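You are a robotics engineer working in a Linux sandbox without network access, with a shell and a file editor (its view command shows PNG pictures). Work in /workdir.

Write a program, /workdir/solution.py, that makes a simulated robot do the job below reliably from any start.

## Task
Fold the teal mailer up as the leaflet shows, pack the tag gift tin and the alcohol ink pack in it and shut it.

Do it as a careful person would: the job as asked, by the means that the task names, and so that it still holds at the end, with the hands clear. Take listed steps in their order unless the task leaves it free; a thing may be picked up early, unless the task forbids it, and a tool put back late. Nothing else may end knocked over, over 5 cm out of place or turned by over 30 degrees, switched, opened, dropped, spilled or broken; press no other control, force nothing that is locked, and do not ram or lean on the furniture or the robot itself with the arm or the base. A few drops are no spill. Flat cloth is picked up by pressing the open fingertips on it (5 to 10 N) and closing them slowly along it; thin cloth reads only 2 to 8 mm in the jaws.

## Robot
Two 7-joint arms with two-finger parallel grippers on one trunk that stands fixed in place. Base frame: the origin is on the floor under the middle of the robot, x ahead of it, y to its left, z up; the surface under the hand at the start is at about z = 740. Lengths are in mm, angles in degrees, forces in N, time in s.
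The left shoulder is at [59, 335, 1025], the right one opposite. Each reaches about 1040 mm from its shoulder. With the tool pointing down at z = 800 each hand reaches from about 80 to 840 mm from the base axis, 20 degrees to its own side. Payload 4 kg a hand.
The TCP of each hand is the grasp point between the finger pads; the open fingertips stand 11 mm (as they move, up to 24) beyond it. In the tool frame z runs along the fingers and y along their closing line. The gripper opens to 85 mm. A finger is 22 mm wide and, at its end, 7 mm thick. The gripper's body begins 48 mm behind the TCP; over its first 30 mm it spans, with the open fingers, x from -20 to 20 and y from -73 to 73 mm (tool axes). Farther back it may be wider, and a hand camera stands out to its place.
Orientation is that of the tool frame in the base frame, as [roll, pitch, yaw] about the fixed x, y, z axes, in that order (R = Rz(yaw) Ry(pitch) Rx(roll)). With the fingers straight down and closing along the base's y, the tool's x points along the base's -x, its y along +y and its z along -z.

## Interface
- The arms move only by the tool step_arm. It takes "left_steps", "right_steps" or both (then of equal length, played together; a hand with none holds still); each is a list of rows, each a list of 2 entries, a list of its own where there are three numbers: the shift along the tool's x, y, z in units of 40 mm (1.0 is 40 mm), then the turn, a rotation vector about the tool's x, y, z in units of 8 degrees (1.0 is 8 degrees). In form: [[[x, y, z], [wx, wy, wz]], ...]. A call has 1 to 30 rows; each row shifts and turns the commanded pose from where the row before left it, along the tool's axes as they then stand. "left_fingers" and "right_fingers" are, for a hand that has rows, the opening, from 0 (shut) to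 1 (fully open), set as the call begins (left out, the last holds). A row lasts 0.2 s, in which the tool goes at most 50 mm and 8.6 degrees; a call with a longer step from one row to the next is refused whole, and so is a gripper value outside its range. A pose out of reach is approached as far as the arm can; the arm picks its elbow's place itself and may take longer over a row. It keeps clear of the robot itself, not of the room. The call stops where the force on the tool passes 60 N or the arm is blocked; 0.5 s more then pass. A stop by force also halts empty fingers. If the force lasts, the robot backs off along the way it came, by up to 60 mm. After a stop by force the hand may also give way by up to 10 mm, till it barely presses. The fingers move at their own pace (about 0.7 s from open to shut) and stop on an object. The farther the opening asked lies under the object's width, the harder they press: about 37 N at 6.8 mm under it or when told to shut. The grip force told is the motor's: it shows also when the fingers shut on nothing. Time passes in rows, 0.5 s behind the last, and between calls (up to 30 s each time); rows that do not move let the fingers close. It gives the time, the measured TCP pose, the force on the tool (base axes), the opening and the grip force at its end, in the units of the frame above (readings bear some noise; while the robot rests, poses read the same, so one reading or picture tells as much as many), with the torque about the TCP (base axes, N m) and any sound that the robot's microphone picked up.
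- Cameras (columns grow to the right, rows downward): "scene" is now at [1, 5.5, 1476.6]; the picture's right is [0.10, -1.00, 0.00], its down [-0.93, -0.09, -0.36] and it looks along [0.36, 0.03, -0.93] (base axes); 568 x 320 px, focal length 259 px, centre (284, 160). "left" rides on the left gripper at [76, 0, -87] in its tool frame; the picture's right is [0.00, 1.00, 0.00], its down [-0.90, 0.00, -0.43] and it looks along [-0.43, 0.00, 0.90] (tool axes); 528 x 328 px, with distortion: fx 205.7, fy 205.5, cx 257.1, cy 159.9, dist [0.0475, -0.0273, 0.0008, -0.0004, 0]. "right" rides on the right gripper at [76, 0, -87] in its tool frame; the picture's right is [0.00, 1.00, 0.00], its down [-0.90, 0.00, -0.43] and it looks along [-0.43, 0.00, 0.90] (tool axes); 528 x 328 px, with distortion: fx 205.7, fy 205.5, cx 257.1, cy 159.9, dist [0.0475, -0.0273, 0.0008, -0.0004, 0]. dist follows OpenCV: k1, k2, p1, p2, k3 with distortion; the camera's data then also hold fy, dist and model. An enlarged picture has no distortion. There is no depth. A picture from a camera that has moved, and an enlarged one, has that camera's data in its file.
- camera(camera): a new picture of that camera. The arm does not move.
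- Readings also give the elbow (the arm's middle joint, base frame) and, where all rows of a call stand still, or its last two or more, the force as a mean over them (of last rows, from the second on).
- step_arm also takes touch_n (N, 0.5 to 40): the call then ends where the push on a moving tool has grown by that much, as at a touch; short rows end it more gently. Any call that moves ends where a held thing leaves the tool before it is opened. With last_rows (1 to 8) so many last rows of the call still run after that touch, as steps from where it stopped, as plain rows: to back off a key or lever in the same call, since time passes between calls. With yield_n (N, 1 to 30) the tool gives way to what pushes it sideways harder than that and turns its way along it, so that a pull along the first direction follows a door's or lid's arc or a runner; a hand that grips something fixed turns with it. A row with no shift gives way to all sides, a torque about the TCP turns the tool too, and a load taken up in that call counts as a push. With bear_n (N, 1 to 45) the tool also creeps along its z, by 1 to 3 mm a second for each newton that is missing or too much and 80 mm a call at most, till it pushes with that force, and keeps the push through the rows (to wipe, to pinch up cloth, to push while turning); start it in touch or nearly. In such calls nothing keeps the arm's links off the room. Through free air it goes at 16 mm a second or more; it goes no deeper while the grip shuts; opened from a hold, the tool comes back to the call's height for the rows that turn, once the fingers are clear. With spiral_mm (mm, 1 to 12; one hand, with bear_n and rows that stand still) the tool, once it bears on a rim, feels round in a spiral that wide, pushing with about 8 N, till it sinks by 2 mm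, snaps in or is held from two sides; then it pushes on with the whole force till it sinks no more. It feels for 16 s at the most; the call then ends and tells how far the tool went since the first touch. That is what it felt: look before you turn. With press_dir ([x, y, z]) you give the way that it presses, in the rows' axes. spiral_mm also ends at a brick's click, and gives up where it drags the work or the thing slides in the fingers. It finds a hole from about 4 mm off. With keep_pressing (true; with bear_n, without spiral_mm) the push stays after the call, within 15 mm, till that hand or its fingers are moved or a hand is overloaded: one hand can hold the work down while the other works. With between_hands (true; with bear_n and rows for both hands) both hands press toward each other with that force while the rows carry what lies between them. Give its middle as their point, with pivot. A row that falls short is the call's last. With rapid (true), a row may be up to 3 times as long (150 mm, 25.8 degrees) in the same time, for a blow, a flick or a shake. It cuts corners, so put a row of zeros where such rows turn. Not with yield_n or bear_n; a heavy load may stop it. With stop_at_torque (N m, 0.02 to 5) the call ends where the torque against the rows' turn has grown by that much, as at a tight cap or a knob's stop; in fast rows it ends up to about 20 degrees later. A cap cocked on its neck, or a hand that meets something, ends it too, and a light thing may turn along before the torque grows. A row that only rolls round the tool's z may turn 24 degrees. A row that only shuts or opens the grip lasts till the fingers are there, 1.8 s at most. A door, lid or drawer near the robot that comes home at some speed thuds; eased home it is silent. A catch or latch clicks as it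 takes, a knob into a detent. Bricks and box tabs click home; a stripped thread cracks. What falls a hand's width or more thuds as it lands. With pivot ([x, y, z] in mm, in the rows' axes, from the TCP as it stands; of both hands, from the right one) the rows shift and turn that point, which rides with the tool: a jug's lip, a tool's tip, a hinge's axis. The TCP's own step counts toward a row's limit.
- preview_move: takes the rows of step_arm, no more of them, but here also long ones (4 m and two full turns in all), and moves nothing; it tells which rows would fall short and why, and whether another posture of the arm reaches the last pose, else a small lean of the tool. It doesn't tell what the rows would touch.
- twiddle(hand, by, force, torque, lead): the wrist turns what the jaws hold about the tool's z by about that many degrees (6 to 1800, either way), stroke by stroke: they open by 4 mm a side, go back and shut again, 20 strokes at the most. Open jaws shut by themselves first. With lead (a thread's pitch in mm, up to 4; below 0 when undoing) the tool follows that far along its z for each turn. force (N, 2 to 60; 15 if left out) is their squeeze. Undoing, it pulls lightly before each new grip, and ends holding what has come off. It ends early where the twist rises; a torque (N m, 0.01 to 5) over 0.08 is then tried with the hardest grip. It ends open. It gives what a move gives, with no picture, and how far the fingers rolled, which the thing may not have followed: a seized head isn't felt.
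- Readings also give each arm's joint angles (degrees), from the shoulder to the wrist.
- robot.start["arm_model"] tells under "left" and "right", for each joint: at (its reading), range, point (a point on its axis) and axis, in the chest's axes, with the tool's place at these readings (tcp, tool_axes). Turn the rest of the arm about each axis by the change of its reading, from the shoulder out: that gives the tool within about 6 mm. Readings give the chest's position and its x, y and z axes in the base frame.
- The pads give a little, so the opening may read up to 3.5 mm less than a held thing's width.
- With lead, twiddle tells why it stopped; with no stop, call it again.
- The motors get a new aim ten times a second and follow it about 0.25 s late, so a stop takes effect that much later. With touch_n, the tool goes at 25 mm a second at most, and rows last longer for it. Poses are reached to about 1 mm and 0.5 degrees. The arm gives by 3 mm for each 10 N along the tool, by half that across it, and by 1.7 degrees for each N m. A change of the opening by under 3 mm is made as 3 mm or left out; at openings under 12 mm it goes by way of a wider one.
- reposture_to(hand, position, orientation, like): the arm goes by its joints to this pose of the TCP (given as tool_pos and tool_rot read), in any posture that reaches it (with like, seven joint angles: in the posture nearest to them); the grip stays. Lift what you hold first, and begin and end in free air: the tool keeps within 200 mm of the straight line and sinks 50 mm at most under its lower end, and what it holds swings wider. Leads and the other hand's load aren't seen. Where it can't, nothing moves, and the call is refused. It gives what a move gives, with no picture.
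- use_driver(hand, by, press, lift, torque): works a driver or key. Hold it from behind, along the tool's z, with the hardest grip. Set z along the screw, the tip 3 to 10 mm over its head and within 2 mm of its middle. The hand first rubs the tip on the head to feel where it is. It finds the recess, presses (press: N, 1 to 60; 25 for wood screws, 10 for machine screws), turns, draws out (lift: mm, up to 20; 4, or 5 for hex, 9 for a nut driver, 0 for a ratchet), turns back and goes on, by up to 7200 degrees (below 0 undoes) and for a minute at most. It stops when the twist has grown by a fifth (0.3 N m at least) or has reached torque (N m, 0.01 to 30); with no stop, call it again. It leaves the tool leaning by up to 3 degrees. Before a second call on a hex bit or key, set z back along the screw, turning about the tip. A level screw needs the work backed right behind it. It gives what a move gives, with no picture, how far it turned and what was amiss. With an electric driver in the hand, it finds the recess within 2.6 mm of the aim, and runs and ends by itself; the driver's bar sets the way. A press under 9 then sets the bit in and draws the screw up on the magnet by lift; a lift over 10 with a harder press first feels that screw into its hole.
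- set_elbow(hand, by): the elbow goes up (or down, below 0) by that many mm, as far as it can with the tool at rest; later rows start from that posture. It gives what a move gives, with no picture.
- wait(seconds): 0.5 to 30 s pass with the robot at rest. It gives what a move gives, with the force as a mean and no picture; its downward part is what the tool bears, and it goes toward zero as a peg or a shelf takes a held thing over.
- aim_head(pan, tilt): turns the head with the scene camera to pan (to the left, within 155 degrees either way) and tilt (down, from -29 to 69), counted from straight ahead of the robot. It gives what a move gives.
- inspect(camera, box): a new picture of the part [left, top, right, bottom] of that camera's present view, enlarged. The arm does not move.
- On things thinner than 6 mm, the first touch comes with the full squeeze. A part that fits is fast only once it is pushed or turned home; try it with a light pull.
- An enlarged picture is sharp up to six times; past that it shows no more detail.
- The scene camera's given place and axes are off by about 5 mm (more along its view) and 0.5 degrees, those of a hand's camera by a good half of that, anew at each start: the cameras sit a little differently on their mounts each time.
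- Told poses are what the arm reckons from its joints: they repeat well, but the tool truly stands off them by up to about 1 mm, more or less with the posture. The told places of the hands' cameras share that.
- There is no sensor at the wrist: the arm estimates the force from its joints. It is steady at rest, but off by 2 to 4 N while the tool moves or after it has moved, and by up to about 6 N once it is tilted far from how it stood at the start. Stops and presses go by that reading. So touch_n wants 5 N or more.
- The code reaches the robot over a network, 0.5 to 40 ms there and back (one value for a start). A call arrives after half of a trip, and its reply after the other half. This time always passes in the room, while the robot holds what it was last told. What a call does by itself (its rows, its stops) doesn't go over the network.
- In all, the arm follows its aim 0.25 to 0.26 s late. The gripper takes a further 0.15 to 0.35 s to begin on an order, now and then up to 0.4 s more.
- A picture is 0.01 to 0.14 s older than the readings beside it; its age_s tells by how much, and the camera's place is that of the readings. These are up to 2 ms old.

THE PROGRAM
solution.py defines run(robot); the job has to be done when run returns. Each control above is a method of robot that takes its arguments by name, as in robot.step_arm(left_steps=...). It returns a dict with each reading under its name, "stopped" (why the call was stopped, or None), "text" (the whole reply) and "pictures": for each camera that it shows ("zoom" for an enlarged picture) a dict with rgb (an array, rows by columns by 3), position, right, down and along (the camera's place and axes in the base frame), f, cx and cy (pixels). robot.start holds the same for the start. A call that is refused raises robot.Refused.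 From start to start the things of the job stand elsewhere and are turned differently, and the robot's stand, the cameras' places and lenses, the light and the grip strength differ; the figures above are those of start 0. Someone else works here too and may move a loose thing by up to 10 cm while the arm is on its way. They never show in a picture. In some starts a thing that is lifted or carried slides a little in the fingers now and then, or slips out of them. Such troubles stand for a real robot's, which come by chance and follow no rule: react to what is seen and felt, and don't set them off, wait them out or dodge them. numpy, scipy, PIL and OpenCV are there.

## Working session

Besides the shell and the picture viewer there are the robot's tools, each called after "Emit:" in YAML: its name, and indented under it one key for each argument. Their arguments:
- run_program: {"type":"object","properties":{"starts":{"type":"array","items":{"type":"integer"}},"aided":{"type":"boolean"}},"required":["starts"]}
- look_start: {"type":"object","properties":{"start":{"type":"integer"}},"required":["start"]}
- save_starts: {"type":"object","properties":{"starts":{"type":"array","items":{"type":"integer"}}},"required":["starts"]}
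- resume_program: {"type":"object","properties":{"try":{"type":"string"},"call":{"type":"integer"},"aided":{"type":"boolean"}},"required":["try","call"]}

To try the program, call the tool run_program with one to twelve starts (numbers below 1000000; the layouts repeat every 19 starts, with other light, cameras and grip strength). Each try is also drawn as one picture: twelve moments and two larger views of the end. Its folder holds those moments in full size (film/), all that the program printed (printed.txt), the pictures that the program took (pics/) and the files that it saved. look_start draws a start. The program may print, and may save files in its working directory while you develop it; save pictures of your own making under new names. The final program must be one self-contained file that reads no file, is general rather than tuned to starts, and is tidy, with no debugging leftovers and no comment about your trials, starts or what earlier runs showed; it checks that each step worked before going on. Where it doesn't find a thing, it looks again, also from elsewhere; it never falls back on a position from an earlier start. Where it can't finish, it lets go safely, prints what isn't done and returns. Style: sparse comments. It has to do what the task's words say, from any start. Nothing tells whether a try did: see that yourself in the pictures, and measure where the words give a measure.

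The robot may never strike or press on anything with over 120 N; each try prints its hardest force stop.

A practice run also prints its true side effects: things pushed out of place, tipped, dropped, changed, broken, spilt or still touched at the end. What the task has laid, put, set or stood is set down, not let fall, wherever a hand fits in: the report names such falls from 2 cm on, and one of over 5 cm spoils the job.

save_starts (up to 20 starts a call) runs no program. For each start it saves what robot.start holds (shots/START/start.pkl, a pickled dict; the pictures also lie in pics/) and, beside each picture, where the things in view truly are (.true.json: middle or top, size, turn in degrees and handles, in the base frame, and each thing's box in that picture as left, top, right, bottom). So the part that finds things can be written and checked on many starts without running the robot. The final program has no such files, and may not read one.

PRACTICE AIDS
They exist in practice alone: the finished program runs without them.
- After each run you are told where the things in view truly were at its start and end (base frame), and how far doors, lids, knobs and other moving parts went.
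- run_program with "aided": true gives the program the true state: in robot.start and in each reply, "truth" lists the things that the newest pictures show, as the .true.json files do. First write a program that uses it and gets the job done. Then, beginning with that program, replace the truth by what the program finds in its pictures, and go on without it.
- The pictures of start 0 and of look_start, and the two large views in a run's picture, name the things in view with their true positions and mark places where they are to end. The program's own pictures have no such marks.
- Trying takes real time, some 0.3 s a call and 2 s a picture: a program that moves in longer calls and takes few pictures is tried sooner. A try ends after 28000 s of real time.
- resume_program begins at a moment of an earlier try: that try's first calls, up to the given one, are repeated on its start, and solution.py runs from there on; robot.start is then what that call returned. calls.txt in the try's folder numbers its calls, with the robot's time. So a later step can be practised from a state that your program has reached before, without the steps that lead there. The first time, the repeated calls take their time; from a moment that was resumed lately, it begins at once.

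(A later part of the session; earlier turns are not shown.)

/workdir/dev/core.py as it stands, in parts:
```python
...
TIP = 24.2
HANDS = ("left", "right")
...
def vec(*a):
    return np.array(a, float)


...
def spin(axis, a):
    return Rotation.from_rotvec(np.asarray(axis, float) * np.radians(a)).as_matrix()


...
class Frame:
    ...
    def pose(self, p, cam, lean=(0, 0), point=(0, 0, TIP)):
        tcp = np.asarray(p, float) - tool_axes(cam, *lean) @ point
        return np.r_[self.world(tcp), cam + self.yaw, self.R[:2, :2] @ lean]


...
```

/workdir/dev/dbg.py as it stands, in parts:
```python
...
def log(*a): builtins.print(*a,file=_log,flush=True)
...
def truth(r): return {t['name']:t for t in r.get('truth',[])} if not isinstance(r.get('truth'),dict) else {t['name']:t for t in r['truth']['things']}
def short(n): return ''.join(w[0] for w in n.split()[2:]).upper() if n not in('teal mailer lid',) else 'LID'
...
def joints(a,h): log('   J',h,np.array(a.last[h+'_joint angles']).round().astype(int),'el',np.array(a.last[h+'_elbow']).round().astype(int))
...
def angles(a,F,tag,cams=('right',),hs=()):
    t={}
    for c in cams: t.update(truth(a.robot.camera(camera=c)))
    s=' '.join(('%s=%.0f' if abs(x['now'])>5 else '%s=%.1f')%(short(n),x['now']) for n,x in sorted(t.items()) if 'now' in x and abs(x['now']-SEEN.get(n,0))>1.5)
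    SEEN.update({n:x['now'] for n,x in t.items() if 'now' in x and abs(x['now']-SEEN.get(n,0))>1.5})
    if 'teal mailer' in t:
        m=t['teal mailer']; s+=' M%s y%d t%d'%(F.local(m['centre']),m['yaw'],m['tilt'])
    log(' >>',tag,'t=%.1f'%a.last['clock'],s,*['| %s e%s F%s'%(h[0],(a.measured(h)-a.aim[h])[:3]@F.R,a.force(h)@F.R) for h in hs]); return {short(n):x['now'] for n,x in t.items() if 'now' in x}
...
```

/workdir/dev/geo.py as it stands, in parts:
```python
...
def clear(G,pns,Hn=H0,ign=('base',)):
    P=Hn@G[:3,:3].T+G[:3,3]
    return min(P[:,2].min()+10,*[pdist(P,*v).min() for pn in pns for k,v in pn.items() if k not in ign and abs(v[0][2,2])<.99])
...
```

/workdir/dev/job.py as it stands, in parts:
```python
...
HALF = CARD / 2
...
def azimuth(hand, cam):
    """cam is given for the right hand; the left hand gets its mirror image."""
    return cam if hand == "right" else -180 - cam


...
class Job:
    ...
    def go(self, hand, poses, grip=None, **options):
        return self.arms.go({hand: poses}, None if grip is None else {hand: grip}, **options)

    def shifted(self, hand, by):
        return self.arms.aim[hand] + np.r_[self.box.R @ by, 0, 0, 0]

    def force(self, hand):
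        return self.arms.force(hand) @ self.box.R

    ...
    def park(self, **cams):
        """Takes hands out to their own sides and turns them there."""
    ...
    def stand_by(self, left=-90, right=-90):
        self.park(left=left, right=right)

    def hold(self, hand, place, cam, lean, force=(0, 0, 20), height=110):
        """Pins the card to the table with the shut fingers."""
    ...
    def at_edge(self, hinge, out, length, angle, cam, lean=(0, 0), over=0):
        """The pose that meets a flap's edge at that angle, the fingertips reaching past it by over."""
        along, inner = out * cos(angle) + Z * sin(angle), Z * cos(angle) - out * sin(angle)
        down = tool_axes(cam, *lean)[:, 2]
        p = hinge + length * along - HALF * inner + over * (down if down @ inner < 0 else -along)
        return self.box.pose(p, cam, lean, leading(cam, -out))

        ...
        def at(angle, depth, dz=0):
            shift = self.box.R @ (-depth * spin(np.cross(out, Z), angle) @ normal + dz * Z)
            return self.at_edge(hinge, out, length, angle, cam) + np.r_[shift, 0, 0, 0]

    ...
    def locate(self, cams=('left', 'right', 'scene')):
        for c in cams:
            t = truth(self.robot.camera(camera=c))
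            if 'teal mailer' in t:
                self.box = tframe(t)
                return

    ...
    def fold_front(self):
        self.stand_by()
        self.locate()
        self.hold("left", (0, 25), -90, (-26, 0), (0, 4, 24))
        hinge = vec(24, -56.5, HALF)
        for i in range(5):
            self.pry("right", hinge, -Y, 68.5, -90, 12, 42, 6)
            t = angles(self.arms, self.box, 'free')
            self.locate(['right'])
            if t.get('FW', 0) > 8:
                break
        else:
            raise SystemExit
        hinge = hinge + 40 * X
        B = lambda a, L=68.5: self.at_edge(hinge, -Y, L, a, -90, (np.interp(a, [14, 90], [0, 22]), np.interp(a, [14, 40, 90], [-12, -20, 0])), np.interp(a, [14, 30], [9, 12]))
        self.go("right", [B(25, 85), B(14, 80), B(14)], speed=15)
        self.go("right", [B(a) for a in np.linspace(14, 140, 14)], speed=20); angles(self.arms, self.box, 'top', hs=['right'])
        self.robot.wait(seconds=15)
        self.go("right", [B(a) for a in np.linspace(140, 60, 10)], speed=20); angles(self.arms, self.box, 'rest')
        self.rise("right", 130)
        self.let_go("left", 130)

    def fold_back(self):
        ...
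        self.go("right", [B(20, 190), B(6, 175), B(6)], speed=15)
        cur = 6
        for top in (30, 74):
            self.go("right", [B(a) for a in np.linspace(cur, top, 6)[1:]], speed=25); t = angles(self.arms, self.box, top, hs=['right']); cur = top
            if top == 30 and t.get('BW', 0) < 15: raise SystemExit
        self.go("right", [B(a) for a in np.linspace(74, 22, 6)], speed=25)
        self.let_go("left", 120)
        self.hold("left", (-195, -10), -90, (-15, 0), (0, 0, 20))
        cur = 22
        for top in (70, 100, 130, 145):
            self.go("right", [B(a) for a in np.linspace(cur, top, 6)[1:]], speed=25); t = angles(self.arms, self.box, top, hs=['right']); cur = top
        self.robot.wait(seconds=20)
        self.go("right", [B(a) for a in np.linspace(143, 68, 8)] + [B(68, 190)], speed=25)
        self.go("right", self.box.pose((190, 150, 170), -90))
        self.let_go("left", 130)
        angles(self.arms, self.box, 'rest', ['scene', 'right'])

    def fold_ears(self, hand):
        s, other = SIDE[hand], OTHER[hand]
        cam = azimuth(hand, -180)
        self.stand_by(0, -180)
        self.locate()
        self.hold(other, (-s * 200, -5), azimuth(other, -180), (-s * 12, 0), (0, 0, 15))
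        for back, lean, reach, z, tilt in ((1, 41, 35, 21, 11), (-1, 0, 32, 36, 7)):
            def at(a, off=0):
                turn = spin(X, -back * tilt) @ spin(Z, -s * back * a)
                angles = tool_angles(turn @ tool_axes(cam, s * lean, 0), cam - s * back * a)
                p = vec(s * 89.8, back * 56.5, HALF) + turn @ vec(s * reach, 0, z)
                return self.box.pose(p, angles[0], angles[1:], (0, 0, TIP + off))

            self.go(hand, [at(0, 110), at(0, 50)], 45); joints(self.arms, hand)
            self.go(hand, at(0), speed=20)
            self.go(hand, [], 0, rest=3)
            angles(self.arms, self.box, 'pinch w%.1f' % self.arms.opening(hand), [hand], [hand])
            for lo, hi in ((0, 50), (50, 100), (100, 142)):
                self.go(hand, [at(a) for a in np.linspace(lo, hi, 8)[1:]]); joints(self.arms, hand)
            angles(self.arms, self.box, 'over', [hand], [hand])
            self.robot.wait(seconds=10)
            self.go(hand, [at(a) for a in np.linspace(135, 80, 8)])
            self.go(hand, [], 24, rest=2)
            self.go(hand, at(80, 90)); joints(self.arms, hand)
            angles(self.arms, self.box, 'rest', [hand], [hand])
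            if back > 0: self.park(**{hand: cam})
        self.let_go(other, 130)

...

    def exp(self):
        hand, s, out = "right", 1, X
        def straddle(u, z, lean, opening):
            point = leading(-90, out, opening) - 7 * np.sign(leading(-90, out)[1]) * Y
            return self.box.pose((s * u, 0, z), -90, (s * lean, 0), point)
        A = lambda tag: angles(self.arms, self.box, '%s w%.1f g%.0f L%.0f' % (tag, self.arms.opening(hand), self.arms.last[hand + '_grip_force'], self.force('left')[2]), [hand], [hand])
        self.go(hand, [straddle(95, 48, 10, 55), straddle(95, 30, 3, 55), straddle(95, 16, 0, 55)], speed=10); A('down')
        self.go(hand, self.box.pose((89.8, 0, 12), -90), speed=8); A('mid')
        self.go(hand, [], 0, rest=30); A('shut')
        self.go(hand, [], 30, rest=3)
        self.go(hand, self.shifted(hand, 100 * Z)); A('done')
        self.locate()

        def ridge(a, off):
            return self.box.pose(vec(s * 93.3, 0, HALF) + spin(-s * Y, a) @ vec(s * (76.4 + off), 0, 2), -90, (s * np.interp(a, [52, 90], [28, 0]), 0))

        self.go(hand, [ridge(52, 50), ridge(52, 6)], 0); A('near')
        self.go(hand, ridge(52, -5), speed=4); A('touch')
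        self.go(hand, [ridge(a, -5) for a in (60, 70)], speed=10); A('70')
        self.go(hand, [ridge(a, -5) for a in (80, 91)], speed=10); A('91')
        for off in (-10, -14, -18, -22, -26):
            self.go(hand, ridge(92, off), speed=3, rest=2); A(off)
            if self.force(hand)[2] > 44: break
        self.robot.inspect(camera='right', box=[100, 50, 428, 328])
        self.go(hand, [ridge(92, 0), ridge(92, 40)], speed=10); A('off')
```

```bash
cd /workdir; dev/lg | grep -v "^ J" | cut -c1-150
```

```text
== exp()
 >> down w56.1 g2 L20 t=388.8 BW=77 FW=79 LBE=81 LFE=80 RBE=96 RFE=97 RIW=114 ROW=92 RWT=17 M[0. 0. 1.] y-90 t0 | r e[0.8 1.3 2.8] F[4.5 -1.6 5.9]
 >> mid w56.1 g2 L19 t=389.9 RBE=90 RFE=90 RIW=128 ROW=90 RWT=14 M[6. -1. 1.] y-91 t0 | r e[-4.5 -0.4 -1.8] F[-6. 0.2 -3.3]
 >> shut w14.5 g16 L18 t=396.9 BW=79 RIW=123 RWT=51 M[7. -0. 1.] y-90 t0 | r e[5.2 0.7 -1.1] F[6.8 -0.6 -0.5]
 >> done w30.0 g0 L18 t=400.1 RBE=84 RFE=84 RIW=89 ROW=52 RWT=24 M[7. -0. 1.] y-90 t0 | r e[0.6 -0.1 0.1] F[-0.6 0.2 0.1]
 >> near w0.0 g20 L18 t=401.9 M[0. 0. 1.] y-90 t0 | r e[-0.1 0.4 -1.1] F[1.8 -1.1 -0.5]
 >> touch w0.0 g20 L18 t=403.0 RIW=86 RWT=30 M[0. 0. 1.] y-90 t0 | r e[3.2 0.1 2.6] F[7.5 -5. 6.5]
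 >> 70 w0.0 g20 L18 t=404.4 RBE=94 RIW=76 ROW=70 RWT=36 M[0. 0. 1.] y-90 t0 | r e[1.1 0.7 3.6] F[4. -2.4 8.9]
 >> 91 w0.0 g20 L19 t=405.7 RBE=91 RFE=91 RIW=84 ROW=90 RWT=37 M[0. 0. 1.] y-90 t0 | r e[0.2 1.3 3.3] F[0.8 -0.8 7.8]
 >> -10 w0.0 g15 L18 t=407.1 RBE=96 RFE=96 RWT=49 M[0. 0. 1.] y-90 t0 | r e[-0.7 1.2 7. ] F[0.9 -1.5 14. ]
 >> -14 w0.0 g15 L18 t=408.4 RBE=98 RFE=98 RWT=57 M[0. 0. 1.] y-90 t0 | r e[-1.3 1.4 10.1] F[1.3 -3. 19.3]
 >> -18 w0.0 g15 L18 t=409.7 RIW=78 RWT=65 M[0. 0. 1.] y-90 t0 | r e[-1.6 1.4 13.9] F[1.5 -4.7 26. ]
 >> -22 w0.0 g15 L17 t=411.1 RIW=72 RWT=67 M[0. 0. 1.] y-90 t0 | r e[-2. 1.5 17.7] F[2.4 -6.3 33.4]
 >> -26 w0.0 g14 L17 t=412.4 RIW=63 RWT=68 M[-1. 0. 1.] y-90 t0 | r e[-2.3 1.5 21.4] F[4. -7.9 41.1]
 >> off w0.0 g20 L18 t=414.4 RBE=84 RFE=84 RIW=76 ROW=52 RWT=36 M[-1. 0. 1.] y-90 t0 | r e[0.7 0.6 -0.1] F[-0.3 -0.3 0.4]
```

```bash
cd /workdir; cat >> dev/job.py <<'E'

    def exp2(self):
        self.stand_by()
        self.locate()
        self.hold("left", (0, 25), -90, (-26, 0), (0, 4, 24))
        hinge = vec(60, -56.5, HALF)
        B = lambda a, L=68.5: self.at_edge(hinge, -Y, L, a, -90, (22, np.interp(a, [14, 40, 90], [-12, -20, 0])), 12)
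        self.go("right", [B(65, 140), B(65)])
        for top, n in ((135, 0), (135, 1), (135, 2), (142, 0), (142, 2), (100, 2)):
            self.go("right", [B(a) for a in np.linspace(70, top, 8)], speed=20); angles(self.arms, self.box, top, hs=['right'])
            for _ in range(n): self.last = self.robot.wait(seconds=30)
            self.go("right", [B(a) for a in np.linspace(top, 65, 8)], speed=20, rest=3); SEEN.clear(); t = truth(self.robot.camera(camera='right')); log('rest', n, [(short(k), v['now']) for k, v in t.items() if 'front' in k])
        self.robot.wait(seconds=30); t = truth(self.robot.camera(camera='right')); log('later', [(short(k), v['now']) for k, v in t.items() if 'front' in k])
E
dev/mk 'exp2()'
```

```text
(no output)
```

Emit:
resume_program:
  try: "028_start10"
  call: 93
  aided: true

```text
start 10: the program ran to its end; ended at 444 s after 44 calls; force stops 0; side effects: order mailer is still touched; picture: runs/040_start10/film.png
truly, at the start (base frame, mm): teal mailer middle [390.0, 22.0, 741.0], turned -80.0 degrees; tag gift tin middle [386.0, 327.0, 748.0], turned -40.0 degrees; teal mailer inside top [393.0, 23.0, 743.0], turned -80.0 degrees; alcohol ink pack middle [401.0, -374.0, 754.0], turned -28.0 degrees; teal mailer left back ear middle [458.0, 151.0, 741.0], turned to 0.0 degrees (shut 90.0, open 0.0); teal mailer left lid wing middle [549.0, 159.0, 741.0], turned to 0.0 degrees (shut 90.0, open 0.0); teal mailer left inner wall middle [355.0, 222.0, 741.0], turned to 0.0 degrees (shut 90.0, open 0.0); teal mailer left wall top middle [361.0, 186.0, 741.0], turned to 0.0 degrees (shut 90.0, open 0.0); teal mailer left outer wall middle [368.0, 148.0, 741.0], turned to -0.0 degrees (shut 90.0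, open 0.0); teal mailer right inner wall middle [424.0, -178.0, 741.0], turned to 0.0 degrees (shut 90.0, open 0.0); teal mailer right wall top middle [418.0, -141.0, 741.0], turned to 0.0 degrees (shut 90.0, open 0.0); teal mailer right back ear middle [498.0, -76.0, 741.0], turned to 0.0 degrees (shut 90.0, open 0.0); teal mailer back wall middle [479.0, 38.0, 741.0], turned to -0.0 degrees (shut 90.0, open 0.0); teal mailer lid middle [567.0, 53.0, 741.0], turned to -0.0 degrees (shut 90.0, open 0.0); teal mailer right outer wall middle [411.0, -104.0, 741.0], turned to -0.0 degrees (shut 90.0, open 0.0); teal mailer right lid wing middle [586.0, -53.0, 741.0], turned to 0.0 degrees (shut 90.0, open 0.0)
truly, at the end (base frame, mm): teal mailer middle [469.0, 11.0, 741.0], turned -90.0 degrees; tag gift tin middle [386.0, 327.0, 748.0], turned -40.0 degrees; teal mailer inside top [473.0, 11.0, 743.0], turned -90.0 degrees; alcohol ink pack middle [401.0, -374.0, 754.0], turned -28.0 degrees; teal mailer back wall middle [536.0, 11.0, 774.0], turned to 72.1 degrees (shut 90.0, open 0.0); teal mailer right front ear middle [409.0, -105.0, 774.0], turned to -0.8 degrees (shut 90.0, open 0.0); teal mailer front wall middle [408.0, 10.0, 775.0], turned to 83.2 degrees (shut 90.0, open 0.0); teal mailer lid middle [564.0, 11.0, 859.0], turned to 0.1 degrees (shut 90.0, open 0.0); teal mailer left back ear middle [535.0, 126.0, 773.0], turned to -0.6 degrees (shut 90.0, open 0.0); teal mailer right back ear middle [537.0, -104.0, 773.0], turned to -0.6 degrees (shut 90.0, open 0.0); teal mailer left outer wall middle [468.0, 139.0, 742.0], turned to 0.0 degrees (shut 90.0, open 0.0); teal mailer right outer wall middle [470.0, -117.0, 742.0], turned to 0.0 degrees (shut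 90.0, open 0.0); teal mailer left front ear middle [408.0, 125.0, 774.0], turned to -0.8 degrees (shut 90.0, open 0.0); teal mailer left lid wing middle [563.0, 119.0, 859.0], turned to -0.0 degrees (shut 90.0, open 0.0); teal mailer right wall top middle [470.0, -155.0, 742.0], turned to -0.0 degrees (shut 90.0, open 0.0); teal mailer right lid wing middle [564.0, -96.0, 859.0], turned to 0.9 degrees (shut 90.0, open 0.0)
truly, parts that move: teal mailer left back ear turns from 90 (shut) to 0 (open) degrees: 0 at the start, -0.8 to 0 on the way, -0.6 at the end; teal mailer left lid wing turns from 90 (shut) to 0 (open) degrees: 0 at the start, 0 to 0 on the way, -0 at the end; teal mailer left inner wall turns from 90 (shut) to 0 (open) degrees: 0 at the start, 0 to 0.4 on the way, 0.4 at the end; teal mailer left wall top turns from 90 (shut) to 0 (open) degrees: 0 at the start, -0.3 to 0 on the way, -0.3 at the end; teal mailer left outer wall turns from 90 (shut) to 0 (open) degrees: -0 at the start, -0 to -0 on the way, 0 at the end; teal mailer right inner wall turns from 90 (shut) to 0 (open) degrees: 0 at the start, 0 to 0 on the way, -0 at the end; teal mailer right wall top turns from 90 (shut) to 0 (open) degrees: 0 at the start, 0 to 0 on the way, -0 at the end; teal mailer right back ear turns from 90 (shut) to 0 (open) degrees: 0 at the start, -0.8 to 0 on the way, -0.6 at the end
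```

```bash
cd /workdir; dev/lg | grep -v "^ J" | cut -c1-150
```

```text
== exp2()
 reposture 9.7 s
hold t=167.8 | l e[2.4 5. 11. ] F[-0.9 1.4 20.6] w0.0 j23,129
 >> 135 t=172.4 BW=72 FW=135 M[0. 1. 1.] y-90 t0 | r e[0.6 -0.3 0.1] F[0.7 -2.1 0.1]
rest 0 [('RFE', -1.0), ('FW', 81.8), ('LFE', -1.0)]
 >> 135 t=177.3 BW=72 FW=135 M[0. 1. 1.] y-90 t0 | r e[0.2 0.2 0.4] F[0.7 -3.1 1.7]
rest 1 [('RFE', -1.0), ('FW', 81.8), ('LFE', -1.0)]
 >> 135 t=212.7 BW=72 FW=135 M[0. 1. 1.] y-90 t0 | r e[0.2 0.6 0.5] F[0.8 -3.3 1. ]
rest 2 [('RFE', -1.0), ('FW', 81.8), ('LFE', -1.0)]
 >> 142 t=278.6 BW=72 FW=139 LFE=-6 RFE=-6 M[0. 1. 1.] y-90 t0 | r e[0.2 -0.8 2.3] F[2.7 -6.4 5.4]
rest 0 [('RFE', -0.8), ('FW', 82.1), ('LFE', -0.8)]
 >> 142 t=283.6 BW=72 FW=139 LFE=-7 RFE=-7 M[0. 1. 1.] y-90 t0 | r e[0.4 -1.1 2.2] F[2.7 -6.7 5.2]
rest 2 [('RFE', -0.8), ('FW', 83.2), ('LFE', -0.8)]
 >> 100 t=349.5 BW=72 FW=99 M[0. 1. 1.] y-90 t0 | r e[0.2 0.6 -0.2] F[0.6 -3.1 -1.1]
rest 2 [('RFE', -0.8), ('FW', 83.2), ('LFE', -0.8)]
later [('RFE', -0.8), ('FW', 83.2), ('LFE', -0.8)]
```

```bash
cd /workdir; sed -n 200,210p runs/030_start10/calls.txt | tr '\n' ';'; python3 - <<'E'
s=open('dev/job.py').read()
i=s.index("    def exp(self):")
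s=s[:i]+'''    def exp(self):
        hand, other, s, out = "right", "left", 1, X
        A = lambda tag: angles(self.arms, self.box, tag, [hand, other], HANDS)
        self.park(right=-90)

        def ridge(a, off):
            return self.box.pose(vec(s * 93.3, 0, HALF) + spin(-s * Y, a) @ vec(s * (77 + off), 0, 1), -90, (s * np.interp(a, [52, 90], [28, 10]), 0))

        self.go(hand, [ridge(52, 50), ridge(52, 6)], 0); A('near')
        self.go(hand, ridge(52, -5), speed=4); A('touch')
        self.go(hand, [ridge(a, -5) for a in (60, 70, 80, 91)], speed=10); A('91')
        self.go(hand, ridge(92, -13), speed=4); A('press')
        cam = azimuth(other, -355)

        def sweep(a, r=52, off=0):
            p = vec(s * 89, 0, 75) + spin(-s * Y, a) @ vec(-s * r, 0, HALF - off)
            return self.box.pose(p, cam, (-s * 32, 0), (-11, 0, TIP))

        self.go(other, [self.shifted(other, 14 * Z), self.box.pose((-s * 20, 0, 95), cam, (-s * 32, 0)), sweep(-10)]); A('above'); joints(self.arms, other)
        for lo, hi in ((0, 50), (50, 75), (75, 88)):
            self.go(other, [sweep(a) for a in np.linspace(lo, hi, 5)], speed=10); A(hi)
        for off in (-17, -21, -25, -29):
            self.go(hand, ridge(92, off), speed=3, rest=2); A(off)
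            if self.force(hand)[2] > 44: break
        self.go(other, sweep(92), speed=3, rest=2); A(92)
        self.robot.inspect(camera='right', box=[100, 50, 428, 328])
        self.go(other, sweep(70), speed=10); A('back')
        self.go(hand, [ridge(92, 0), ridge(92, 40)], speed=10); A('off')
'''
open('dev/job.py','w').write(s)
E
dev/mk 'exp()'
```

```text
200 368.2 s step_arm;201 368.2 s camera;202 370.0 s step_arm;203 370.0 s camera;204 375.5 s wait;205 377.2 s step_arm;206 377.2 s camera;207 378.9 s step_arm;208 382.0 s step_arm;209 384.3 s step_arm;210 386.4 s step_arm;
```

Emit:
resume_program:
  try: "030_start10"
  call: 206
  aided: true

```text
start 10: the program ran to its end; ended at 406 s after 49 calls; force stops 0; side effects: order mailer right inner is still touched; picture: runs/041_start10/film.png
truly, at the start (base frame, mm): teal mailer middle [390.0, 22.0, 741.0], turned -80.0 degrees; tag gift tin middle [386.0, 327.0, 748.0], turned -40.0 degrees; teal mailer inside top [393.0, 23.0, 743.0], turned -80.0 degrees; alcohol ink pack middle [401.0, -374.0, 754.0], turned -28.0 degrees; teal mailer left back ear middle [458.0, 151.0, 741.0], turned to 0.0 degrees (shut 90.0, open 0.0); teal mailer left lid wing middle [549.0, 159.0, 741.0], turned to 0.0 degrees (shut 90.0, open 0.0); teal mailer left inner wall middle [355.0, 222.0, 741.0], turned to 0.0 degrees (shut 90.0, open 0.0); teal mailer left wall top middle [361.0, 186.0, 741.0], turned to 0.0 degrees (shut 90.0, open 0.0); teal mailer left outer wall middle [368.0, 148.0, 741.0], turned to -0.0 degrees (shut 90.0, open 0.0); teal mailer right inner wall middle [424.0, -178.0, 741.0], turned to 0.0 degrees (shut 90.0, open 0.0); teal mailer right wall top middle [418.0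, -141.0, 741.0], turned to 0.0 degrees (shut 90.0, open 0.0); teal mailer right back ear middle [498.0, -76.0, 741.0], turned to 0.0 degrees (shut 90.0, open 0.0); teal mailer back wall middle [479.0, 38.0, 741.0], turned to -0.0 degrees (shut 90.0, open 0.0); teal mailer lid middle [567.0, 53.0, 741.0], turned to -0.0 degrees (shut 90.0, open 0.0); teal mailer right outer wall middle [411.0, -104.0, 741.0], turned to -0.0 degrees (shut 90.0, open 0.0); teal mailer right lid wing middle [586.0, -53.0, 741.0], turned to 0.0 degrees (shut 90.0, open 0.0)
truly, at the end (base frame, mm): teal mailer middle [470.0, 1.0, 741.0], turned -91.0 degrees; tag gift tin middle [386.0, 327.0, 748.0], turned -40.0 degrees; teal mailer inside top [474.0, 1.0, 743.0], turned -91.0 degrees; alcohol ink pack middle [401.0, -374.0, 754.0], turned -28.0 degrees; teal mailer right inner wall middle [470.0, -74.0, 785.0], turned to 113.8 degrees (shut 90.0, open 0.0); teal mailer right outer wall middle [470.0, -92.0, 776.0], turned to 89.3 degrees (shut 90.0, open 0.0); teal mailer right front ear middle [433.0, -88.0, 778.0], turned to 89.4 degrees (shut 90.0, open 0.0); teal mailer right back ear middle [506.0, -89.0, 778.0], turned to 89.4 degrees (shut 90.0, open 0.0); teal mailer right wall top middle [470.0, -90.0, 813.0], turned to 42.2 degrees (shut 90.0, open 0.0); teal mailer front wall middle [409.0, 2.0, 775.0], turned to 81.2 degrees (shut 90.0, open 0.0); teal mailer back wall middle [532.0, 1.0, 776.0], turned to 81.0 degrees (shut 90.0, open 0.0); teal mailer right lid wing middle [545.0, -107.0, 864.0], turned to 1.0 degrees (shut 90.0, open 0.0); teal mailer lid middle [546.0, 1.0, 864.0], turned to 0.3 degrees (shut 90.0, open 0.0); teal mailer left front ear middle [434.0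, 96.0, 778.0], turned to 79.6 degrees (shut 90.0, open 0.0); teal mailer tuck flap middle [559.0, 1.0, 949.0], turned to -0.1 degrees (shut 90.0, open 0.0); teal mailer left outer wall middle [472.0, 129.0, 742.0], turned to 0.0 degrees (shut 90.0, open 0.0)
truly, parts that move: teal mailer left back ear turns from 90 (shut) to 0 (open) degrees: 0 at the start, -0.8 to 142.4 on the way, 80.9 at the end; teal mailer left lid wing turns from 90 (shut) to 0 (open) degrees: 0 at the start, 0 to 0 on the way, -0 at the end; teal mailer left inner wall turns from 90 (shut) to 0 (open) degrees: 0 at the start, 0 to 0.4 on the way, 0.3 at the end; teal mailer left wall top turns from 90 (shut) to 0 (open) degrees: 0 at the start, -0.3 to 0.1 on the way, -0.3 at the end; teal mailer left outer wall turns from 90 (shut) to 0 (open) degrees: -0 at the start, -0.3 to 0.5 on the way, 0 at the end; teal mailer right inner wall turns from 90 (shut) to 0 (open) degrees: 0 at the start, 0 to 154.3 on the way, 113.8 at the end; teal mailer right wall top turns from 90 (shut) to 0 (open) degrees: 0 at the start, -0.4 to 61.8 on the way, 42.2 at the end; teal mailer right back ear turns from 90 (shut) to 0 (open) degrees: 0 at the start, -0.8 to 141.7 on the way, 89.4 at the end
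```

```bash
cd /workdir; dev/lg | cut -c1-190
```

```text
== exp()
 >> near t=384.0 BW=77 FW=79 LBE=81 LFE=80 RBE=84 RFE=84 RIW=93 ROW=52 RWT=12 M[0. 0. 1.] y-90 t0 | l e[0.2 0.1 0. ] F[-4. -1.3 19.8] | r e[-0.1 0.4 -0.6] F[2.5 -2.4 0. ]
 >> touch t=385.1 RIW=100 RWT=15 M[0. 0. 1.] y-90 t0 | l e[0.2 0.1 0. ] F[-4. -1.1 20.3] | r e[2.9 0.6 2.5] F[8.7 -4.8 7.9]
 >> 91 t=387.3 RBE=90 RFE=91 RIW=97 ROW=90 M[0. 0. 1.] y-90 t0 | l e[0.2 0.1 0. ] F[-3.8 -1.1 19.7] | r e[0.1 1.3 3.6] F[2.5 -2.5 7.6]
 >> press t=388.5 RFE=105 ROW=93 RWT=20 M[0. 0. 1.] y-90 t0 | l e[0.2 0.1 0. ] F[-3.6 -0.9 20. ] | r e[-2.8 1.5 11. ] F[1.2 -4.3 22.7]
 >> above t=390.2 RBE=104 M[0. 0. 1.] y-90 t0 | l e[0.7 -2.7 -11.3] F[-0.4 1.3 -0.2] | r e[-3.2 1.6 10.9] F[0.3 -4.5 23. ]
 J left [1 45 -33 105 -17 23 -93] el [355 333 1325]
 >> 50 t=392.6 RBE=93 RFE=93 RIW=117 ROW=91 RWT=29 M[0. 0. 1.] y-90 t0 | l e[0.4 -3. -10.4] F[-1.5 1. 0.9] | r e[-1.3 1.5 10.9] F[3.5 -3.7 23.3]
 NEAR t=392.6 hands 16 mm at row 4/5
 >> 75 t=394.2 RBE=90 RFE=89 RIW=121 RWT=37 M[1. -0. 1.] y-90 t0 | l e[-7.7 -2.4 -5.7] F[-17.6 -3.5 13.4] | r e[-0.3 1.9 10.3] F[4.7 -3. 21.8]
 NEAR t=394.2 hands 7 mm at row 4/5
 >> 88 t=395.8 RWT=41 M[5. 3. 1.] y-91 t0 | l e[-11.3 -0.8 -5.6] F[-23.6 -3.2 15. ] | r e[2.3 3.5 10. ] F[8.9 -1. 20.7]
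 NEAR t=395.8 hands 6 mm at row 2/4
 >> -17 t=397.1 RWT=44 M[5. 3. 1.] y-91 t0 | l e[-9. -0.9 -6.8] F[-18.6 -1.5 11.3] | r e[2. 3.6 13.6] F[9.6 -2.5 28.7]
 NEAR t=397.1 hands 4 mm at row 2/4
 >> -21 t=398.5 RWT=47 M[5. 3. 1.] y-91 t0 | l e[-6.7 -0.8 -7.8] F[-13.6 0.5 7.3] | r e[1.7 3.7 17. ] F[9.4 -4. 34.9]
 NEAR t=398.5 hands 3 mm at row 2/4
 >> -25 t=399.9 BW=79 RWT=50 M[5. 3. 1.] y-91 t0 | l e[-4.1 -0.8 -8.7] F[-9. 2. 4.6] | r e[1.1 3.8 20.6] F[10.3 -5.8 42.4]
 NEAR t=399.9 hands 2 mm at row 2/4
 >> -29 t=401.2 RIW=120 RWT=53 M[5. 3. 1.] y-91 t0 | l e[-2.7 -0.9 -9.3] F[-6.3 3.1 3.1] | r e[0.3 3.9 24.3] F[9.9 -7.4 49.7]
 NEAR t=401.2 hands 2 mm at row 0/4
 >> 92 t=402.6 RWT=57 M[5. 3. 1.] y-91 t0 | l e[-2.9 -1.3 -9.1] F[-7.2 1.7 3.8] | r e[-0. 4. 23.9] F[9.4 -7.2 48.9]
 NEAR t=402.6 hands 7 mm at row 0/2
 >> back t=404.3 BW=81 FW=81 RBE=92 RFE=92 RIW=105 RWT=62 M[5. 3. 1.] y-91 t0 | l e[0.1 -2.8 -11. ] F[0.3 0.3 -0.8] | r e[-0.9 3.9 23.4] F[7.9 -6.5 47.4]
 NEAR t=404.3 hands 18 mm at row 0/7
 >> off t=406.3 RBE=89 RFE=89 RIW=114 ROW=89 RWT=42 M[10. 1. 1.] y-91 t0 | l e[-0. -2.3 -11.4] F[0. 0. -0.2] | r e[-0.8 0. -0.6] F[-0.3 -0.2 -0.1]
```

```bash
cd /workdir; python3 - <<'E'
s=open('dev/job.py').read()
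a=s.index("        cur = 22\n"); b=s.index("        self.go(\"right\", self.box.pose((190, 150, 170), -90))")
s=s[:a]+'''        self.go("right", [B(a) for a in np.linspace(22, 108, 11)[1:]], speed=25); angles(self.arms, self.box, 108, hs=['right'])

        def C(a):
            u, length, ly = (np.interp(a, (108, 122, 132), k) for k in ((101, 55, 40), (130, 100, 62), (8, 24, 14)))
            return self.at_edge(vec(u, 56.5, HALF), Y, length, a, -90, (9, ly))

        for lo, hi in ((108, 132), (132, 144), (144, 150), (150, 155)):
            self.go("right", [C(a) for a in np.linspace(lo, hi, 5)], speed=15, rest=4); SEEN.clear(); angles(self.arms, self.box, hi, ['right', 'scene'], hs=['right']); joints(self.arms, 'right')
        self.robot.wait(seconds=8); angles(self.arms, self.box, 'dwell', ['right', 'scene'], hs=['right'])
        self.go("right", [C(a) for a in np.linspace(150, 108, 8)] + [B(a) for a in (100, 90, 78)] + [B(78, 190)], speed=25)
'''+s[b:]
s=s.replace("np.linspace(14, 140, 14)","np.linspace(14, 154, 16)").replace("np.linspace(140, 60, 10)","np.linspace(150, 70, 10)")
s=s.replace("self.robot.wait(seconds=15)","self.robot.wait(seconds=8); angles(self.arms, self.box, 'dwell', hs=['right'])")
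s=s.replace("((1, 41, 35, 21, 11), (-1, 0, 32, 36, 7))","((1, 41, 35, 21, 2), (-1, 0, 32, 36, 1))")
open('dev/job.py','w').write(s)
E
dev/mk 'turn(Frame(355,10,-90))' 'fold_back()' 'advance(Frame(470,10,-90))' 'fold_front()'
```

```text
(no output)
```

Emit:
run_program:
  starts: [10]
  aided: true

```text
start 10: the program ran to its end; ended at 133 s after 99 calls; force stops 0; side effects: none; picture: runs/042_start10/film.png
truly, at the start (base frame, mm): teal mailer middle [390.0, 22.0, 741.0], turned -80.0 degrees; tag gift tin middle [386.0, 327.0, 748.0], turned -40.0 degrees; teal mailer inside top [393.0, 23.0, 743.0], turned -80.0 degrees; alcohol ink pack middle [401.0, -374.0, 754.0], turned -28.0 degrees; teal mailer left back ear middle [458.0, 151.0, 741.0], turned to 0.0 degrees (shut 90.0, open 0.0); teal mailer left lid wing middle [549.0, 159.0, 741.0], turned to 0.0 degrees (shut 90.0, open 0.0); teal mailer left inner wall middle [355.0, 222.0, 741.0], turned to 0.0 degrees (shut 90.0, open 0.0); teal mailer left wall top middle [361.0, 186.0, 741.0], turned to 0.0 degrees (shut 90.0, open 0.0); teal mailer left outer wall middle [368.0, 148.0, 741.0], turned to -0.0 degrees (shut 90.0, open 0.0); teal mailer right inner wall middle [424.0, -178.0, 741.0], turned to 0.0 degrees (shut 90.0, open 0.0); teal mailer right wall top middle [418.0, -141.0, 741.0], turned to 0.0 degrees (shut 90.0, open 0.0); teal mailer right back ear middle [498.0, -76.0, 741.0], turned to 0.0 degrees (shut 90.0, open 0.0); teal mailer back wall middle [479.0, 38.0, 741.0], turned to -0.0 degrees (shut 90.0, open 0.0); teal mailer lid middle [567.0, 53.0, 741.0], turned to -0.0 degrees (shut 90.0, open 0.0); teal mailer right outer wall middle [411.0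, -104.0, 741.0], turned to -0.0 degrees (shut 90.0, open 0.0); teal mailer right lid wing middle [586.0, -53.0, 741.0], turned to 0.0 degrees (shut 90.0, open 0.0)
truly, at the end (base frame, mm): teal mailer middle [470.0, 11.0, 741.0], turned -90.0 degrees; tag gift tin middle [386.0, 327.0, 748.0], turned -40.0 degrees; teal mailer inside top [474.0, 11.0, 743.0], turned -90.0 degrees; alcohol ink pack middle [401.0, -374.0, 754.0], turned -28.0 degrees; teal mailer left lid wing middle [556.0, 118.0, 862.0], turned to 0.0 degrees (shut 90.0, open 0.0); teal mailer lid middle [556.0, 10.0, 862.0], turned to 0.4 degrees (shut 90.0, open 0.0); teal mailer back wall middle [535.0, 11.0, 775.0], turned to 76.3 degrees (shut 90.0, open 0.0); teal mailer left back ear middle [542.0, 124.0, 772.0], turned to -18.2 degrees (shut 90.0, open 0.0); teal mailer tuck flap middle [575.0, 10.0, 945.0], turned to -0.2 degrees (shut 90.0, open 0.0); teal mailer right front ear middle [404.0, -103.0, 774.0], turned to -18.8 degrees (shut 90.0, open 0.0); teal mailer front wall middle [412.0, 11.0, 776.0], turned to 88.2 degrees (shut 90.0, open 0.0); teal mailer left front ear middle [405.0, 125.0, 774.0], turned to -18.8 degrees (shut 90.0, open 0.0); teal mailer left outer wall middle [470.0, 139.0, 742.0], turned to 0.1 degrees (shut 90.0, open 0.0); teal mailer left wall top middle [471.0, 177.0, 742.0], turned to -0.4 degrees (shut 90.0, open 0.0); teal mailer right lid wing middle [555.0, -97.0, 862.0], turned to 1.3 degrees (shut 90.0, open 0.0); teal mailer right outer wall middle [470.0, -117.0, 742.0], turned to 0.0 degrees (shut 90.0, open 0.0)
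truly, parts that move: teal mailer left back ear turns from 90 (shut) to 0 (open) degrees: 0 at the start, -38.4 to 0 on the way, -18.2 at the end; teal mailer left lid wing turns from 90 (shut) to 0 (open) degrees: 0 at the start, 0 to 0 on the way, 0 at the end; teal mailer left inner wall turns from 90 (shut) to 0 (open) degrees: 0 at the start, 0 to 0.6 on the way, 0.5 at the end; teal mailer left wall top turns from 90 (shut) to 0 (open) degrees: 0 at the start, -0.5 to 0 on the way, -0.4 at the end; teal mailer left outer wall turns from 90 (shut) to 0 (open) degrees: -0 at the start, -0 to 0.7 on the way, 0.1 at the end; teal mailer right inner wall turns from 90 (shut) to 0 (open) degrees: 0 at the start, 0 to 0 on the way, 0 at the end; teal mailer right wall top turns from 90 (shut) to 0 (open) degrees: 0 at the start, 0 to 0 on the way, 0 at the end; teal mailer right back ear turns from 90 (shut) to 0 (open) degrees: 0 at the start, -38.4 to 0 on the way, -18.2 at the end
```

```bash
cd /workdir; dev/lg | tail -n +10 | cut -c1-170
```

```text
 >> 30 t=39.2 BW=24 LID=9 M[-0. -1. 1.] y-91 t0 | r e[1.8 4. 1.7] F[3.9 4.6 1.3]
 >> 74 t=41.0 BW=68 RLW=3.3 M[-0. -1. 1.] y-91 t0 | r e[0.1 -0.4 -0.4] F[1.3 0.2 -0.5]
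hold t=49.6 | l e[0.1 0.9 4.9] F[-0.5 -0.6 18.2] w0.0 j8,146
 >> 108 t=52.5 BW=103 LID=6 M[-1. -1. 2.] y-91 t0 | r e[0. 0.8 0.6] F[1.9 1.9 0.5]
 >> 132 t=55.6 BW=131 M[-1. 0. 2.] y-90 t0 | r e[-0.4 0.5 0.3] F[-0.1 0.9 2.1]
 J right [3 51 -48 98 26 50 122] el [386 -320 1291]
 >> 144 t=58.0 BW=140 LBE=-7 RBE=-7 M[-1. 0. 1.] y-90 t0 | r e[-0. 2.5 3.1] F[0.5 3.6 5.9]
 J right [4 51 -48 100 27 48 121] el [386 -317 1291]
 >> 150 t=60.4 BW=144 LBE=-17 RBE=-17 M[-1. 0. 1.] y-90 t0 | r e[-0.1 3.1 4.4] F[1.4 5. 10. ]
 J right [4 52 -48 101 27 48 121] el [386 -316 1290]
 >> 155 t=62.7 BW=148 LBE=-26 RBE=-26 M[-1. 0. 1.] y-90 t0 | r e[-0.3 3.5 6.1] F[4.3 4. 14.1]
 J right [4 52 -48 101 27 47 120] el [387 -314 1289]
 >> dwell t=62.7 BW=151 LBE=-38 RBE=-38 M[-1. 0. 1.] y-90 t0 | r e[-0.3 3.5 6.1] F[4.3 4. 14.1]
 >> rest t=77.9 LBE=-18 RBE=-18 M[-1. 0. 1.] y-91 t0
== advance(Frame(470,10,-90))
touch t=85.3 | l e[0.1 0.5 1.7] F[1.7 1. 2.8] w0.0 j14,88 | r e[-0.2 0. 1.8] F[1.3 1. 4.1] w0.0 j19,81
shoved t=88.5 | l e[-0. 1.6 0.9] F[0. 0. -0.6] w0.0 j34,110 | r e[0.1 -0.2 0.7] F[-0.1 -0.9 -0.3] w0.0 j36,107
slide from [355. 16. 740.] -91.0 goal [470. 10. 740.] -90 got [470. 10. 740.] -90.0
== fold_front()
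hold t=98.5 | l e[1. 5.9 10.5] F[-1.4 2.3 19.1] w0.0 j22,134
 pry felt 4.3 lag 1.6 depth 7.3
 NEAR t=103.6 hands 18 mm at row 7/8
 >> pried t=105.7 BW=76 FW=3.6 M[1. 2. 1.] y-90 t0 | r e[0.2 1.2 0.3] F[-0.2 -1.1 -0.5]
 >> free t=106.7 M[1. 2. 1.] y-90 t0
 pry felt 6.0 lag 2.2 depth 6.3
 NEAR t=110.1 hands 18 mm at row 7/8
 >> pried t=112.2 FW=43 M[0. 0. 1.] y-90 t0 | r e[0.4 -3.2 0.7] F[2.1 -7.8 1.4]
 >> free t=113.1 FW=16 M[0. 0. 1.] y-90 t0
 >> top t=119.3 FW=145 LFE=-19 RFE=-19 M[0. 0. 1.] y-90 t0 | r e[1.1 -3.3 7.9] F[4.7 -9.9 15.3]
 >> dwell t=119.3 FW=150 LFE=-39 RFE=-39 M[0. 0. 1.] y-90 t0 | r e[1.1 -3.3 7.9] F[4.7 -9.9 15.3]
 >> rest t=130.4 FW=88 LFE=-19 RFE=-19 M[0. 0. 1.] y-90 t0
```

```bash
cd /workdir; python3 - <<'E'
s=open('dev/job.py').read()
s=s.replace("[at(0, 110), at(0, 50)]","[at(-15, 110), at(-15, 50)]").replace("self.go(hand, at(0), speed=20)","self.go(hand, at(-15), speed=20)").replace("((0, 50), (50, 100), (100, 142))","((-15, 50), (50, 100), (100, 142))")
s=s.replace("self.robot.wait(seconds=10)\n            self.go(hand, [at(a)","self.robot.wait(seconds=4)\n            self.go(hand, [at(a)")
s=s.replace("angles(self.arms, self.box, 'rest', [hand], [hand])\n            if back","angles(self.arms, self.box, 'rest', [hand, 'scene'], [hand])\n            if back")
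open('dev/job.py','w').write(s)
E
dev/mk 'fold_ears("right")' 'fold_ears("left")' 'stand_by()'
```

```text
(no output)
```

Emit:
resume_program:
  try: "042_start10"
  call: 99
  aided: true

```text
start 10: the program ran to its end; ended at 177 s after 24 calls; force stops 0; side effects: order mailer left inner is still touched; picture: runs/043_start10/film.png
truly, at the start (base frame, mm): teal mailer middle [390.0, 22.0, 741.0], turned -80.0 degrees; tag gift tin middle [386.0, 327.0, 748.0], turned -40.0 degrees; teal mailer inside top [393.0, 23.0, 743.0], turned -80.0 degrees; alcohol ink pack middle [401.0, -374.0, 754.0], turned -28.0 degrees; teal mailer left back ear middle [458.0, 151.0, 741.0], turned to 0.0 degrees (shut 90.0, open 0.0); teal mailer left lid wing middle [549.0, 159.0, 741.0], turned to 0.0 degrees (shut 90.0, open 0.0); teal mailer left inner wall middle [355.0, 222.0, 741.0], turned to 0.0 degrees (shut 90.0, open 0.0); teal mailer left wall top middle [361.0, 186.0, 741.0], turned to 0.0 degrees (shut 90.0, open 0.0); teal mailer left outer wall middle [368.0, 148.0, 741.0], turned to -0.0 degrees (shut 90.0, open 0.0); teal mailer right inner wall middle [424.0, -178.0, 741.0], turned to 0.0 degrees (shut 90.0, open 0.0); teal mailer right wall top middle [418.0, -141.0, 741.0], turned to 0.0 degrees (shut 90.0, open 0.0); teal mailer right back ear middle [498.0, -76.0, 741.0], turned to 0.0 degrees (shut 90.0, open 0.0); teal mailer back wall middle [479.0, 38.0, 741.0], turned to -0.0 degrees (shut 90.0, open 0.0); teal mailer lid middle [567.0, 53.0, 741.0], turned to -0.0 degrees (shut 90.0, open 0.0); teal mailer right outer wall middle [411.0, -104.0, 741.0], turned to -0.0 degrees (shut 90.0, open 0.0); teal mailer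 right lid wing middle [586.0, -53.0, 741.0], turned to 0.0 degrees (shut 90.0, open 0.0)
truly, at the end (base frame, mm): teal mailer middle [469.0, 11.0, 742.0], turned -90.0 degrees; tag gift tin middle [386.0, 327.0, 748.0], turned -40.0 degrees; teal mailer inside top [473.0, 11.0, 743.0], turned -90.0 degrees; alcohol ink pack middle [401.0, -374.0, 754.0], turned -28.0 degrees; teal mailer left inner wall middle [471.0, 214.0, 741.0], turned to 0.3 degrees (shut 90.0, open 0.0); teal mailer left wall top middle [471.0, 177.0, 742.0], turned to -0.3 degrees (shut 90.0, open 0.0); teal mailer left outer wall middle [470.0, 139.0, 742.0], turned to 0.0 degrees (shut 90.0, open 0.0); teal mailer left front ear middle [405.0, 125.0, 774.0], turned to -18.8 degrees (shut 90.0, open 0.0); teal mailer left back ear middle [535.0, 124.0, 774.0], turned to -18.2 degrees (shut 90.0, open 0.0); teal mailer left lid wing middle [529.0, 118.0, 865.0], turned to 0.0 degrees (shut 90.0, open 0.0); teal mailer front wall middle [412.0, 11.0, 776.0], turned to 88.1 degrees (shut 90.0, open 0.0); teal mailer back wall middle [527.0, 10.0, 776.0], turned to 88.9 degrees (shut 90.0, open 0.0); teal mailer right lid wing middle [527.0, -97.0, 865.0], turned to 1.2 degrees (shut 90.0, open 0.0); teal mailer lid middle [528.0, 10.0, 865.0], turned to -0.0 degrees (shut 90.0, open 0.0); teal mailer right inner wall middle [468.0, -192.0, 743.0], turned to -0.0 degrees (shut 90.0, open 0.0); teal mailer right front ear middle [403.0, -102.0, 774.0], turned to -18.8 degrees (shut 90.0, open 0.0)
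truly, parts that move: teal mailer left back ear turns from 90 (shut) to 0 (open) degrees: 0 at the start, -38.4 to 0 on the way, -18.2 at the end; teal mailer left lid wing turns from 90 (shut) to 0 (open) degrees: 0 at the start, 0 to 0 on the way, 0 at the end; teal mailer left inner wall turns from 90 (shut) to 0 (open) degrees: 0 at the start, 0 to 1 on the way, 0.3 at the end; teal mailer left wall top turns from 90 (shut) to 0 (open) degrees: 0 at the start, -0.5 to 0.7 on the way, -0.3 at the end; teal mailer left outer wall turns from 90 (shut) to 0 (open) degrees: -0 at the start, -2.4 to 0.7 on the way, 0 at the end; teal mailer right inner wall turns from 90 (shut) to 0 (open) degrees: 0 at the start, 0 to 0 on the way, -0 at the end; teal mailer right wall top turns from 90 (shut) to 0 (open) degrees: 0 at the start, 0 to 0 on the way, 0 at the end; teal mailer right back ear turns from 90 (shut) to 0 (open) degrees: 0 at the start, -38.4 to 141.7 on the way, 79.9 at the end
```

```bash
cd /workdir; dev/lg | grep -v "^ J" | cut -c1-170
```

```text
== fold_ears("right")
 reposture 8.0 s
hold t=150.4 | l e[0.6 1. 5.7] F[0.5 -1.1 14.5] w0.0 j26,65
 >> pinch w2.6 t=155.5 BW=88 LBE=-18 LFE=-19 LOW=-2.4 RBE=-15 RFE=-19 M[0. 0. 3.] y-90 t1 | r e[-0.5 -0.6 0.1] F[1.8 -2.5 0.6]
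 >> over t=164.1 FW=88 LOW=0.0 RBE=142 M[-0. -1. 1.] y-91 t0 | r e[1.7 -1.2 1.3] F[3.3 1.3 2.4]
 >> rest t=175.0 RBE=80 M[-0. -1. 2.] y-90 t0 | r e[0. -0.6 0.4] F[0.5 -0. -0.4]
 ELBOW t=177.0 right [217.9 -584.1 1322.1]
 TEXT t=177.0 the right upper arm leant on something, up to 51 N
 TEXT t=177.0 stopped in row 6 (right hand): the arm was blocked (upper arm on something outside); the commanded pose is now the measured one
ABORT
```

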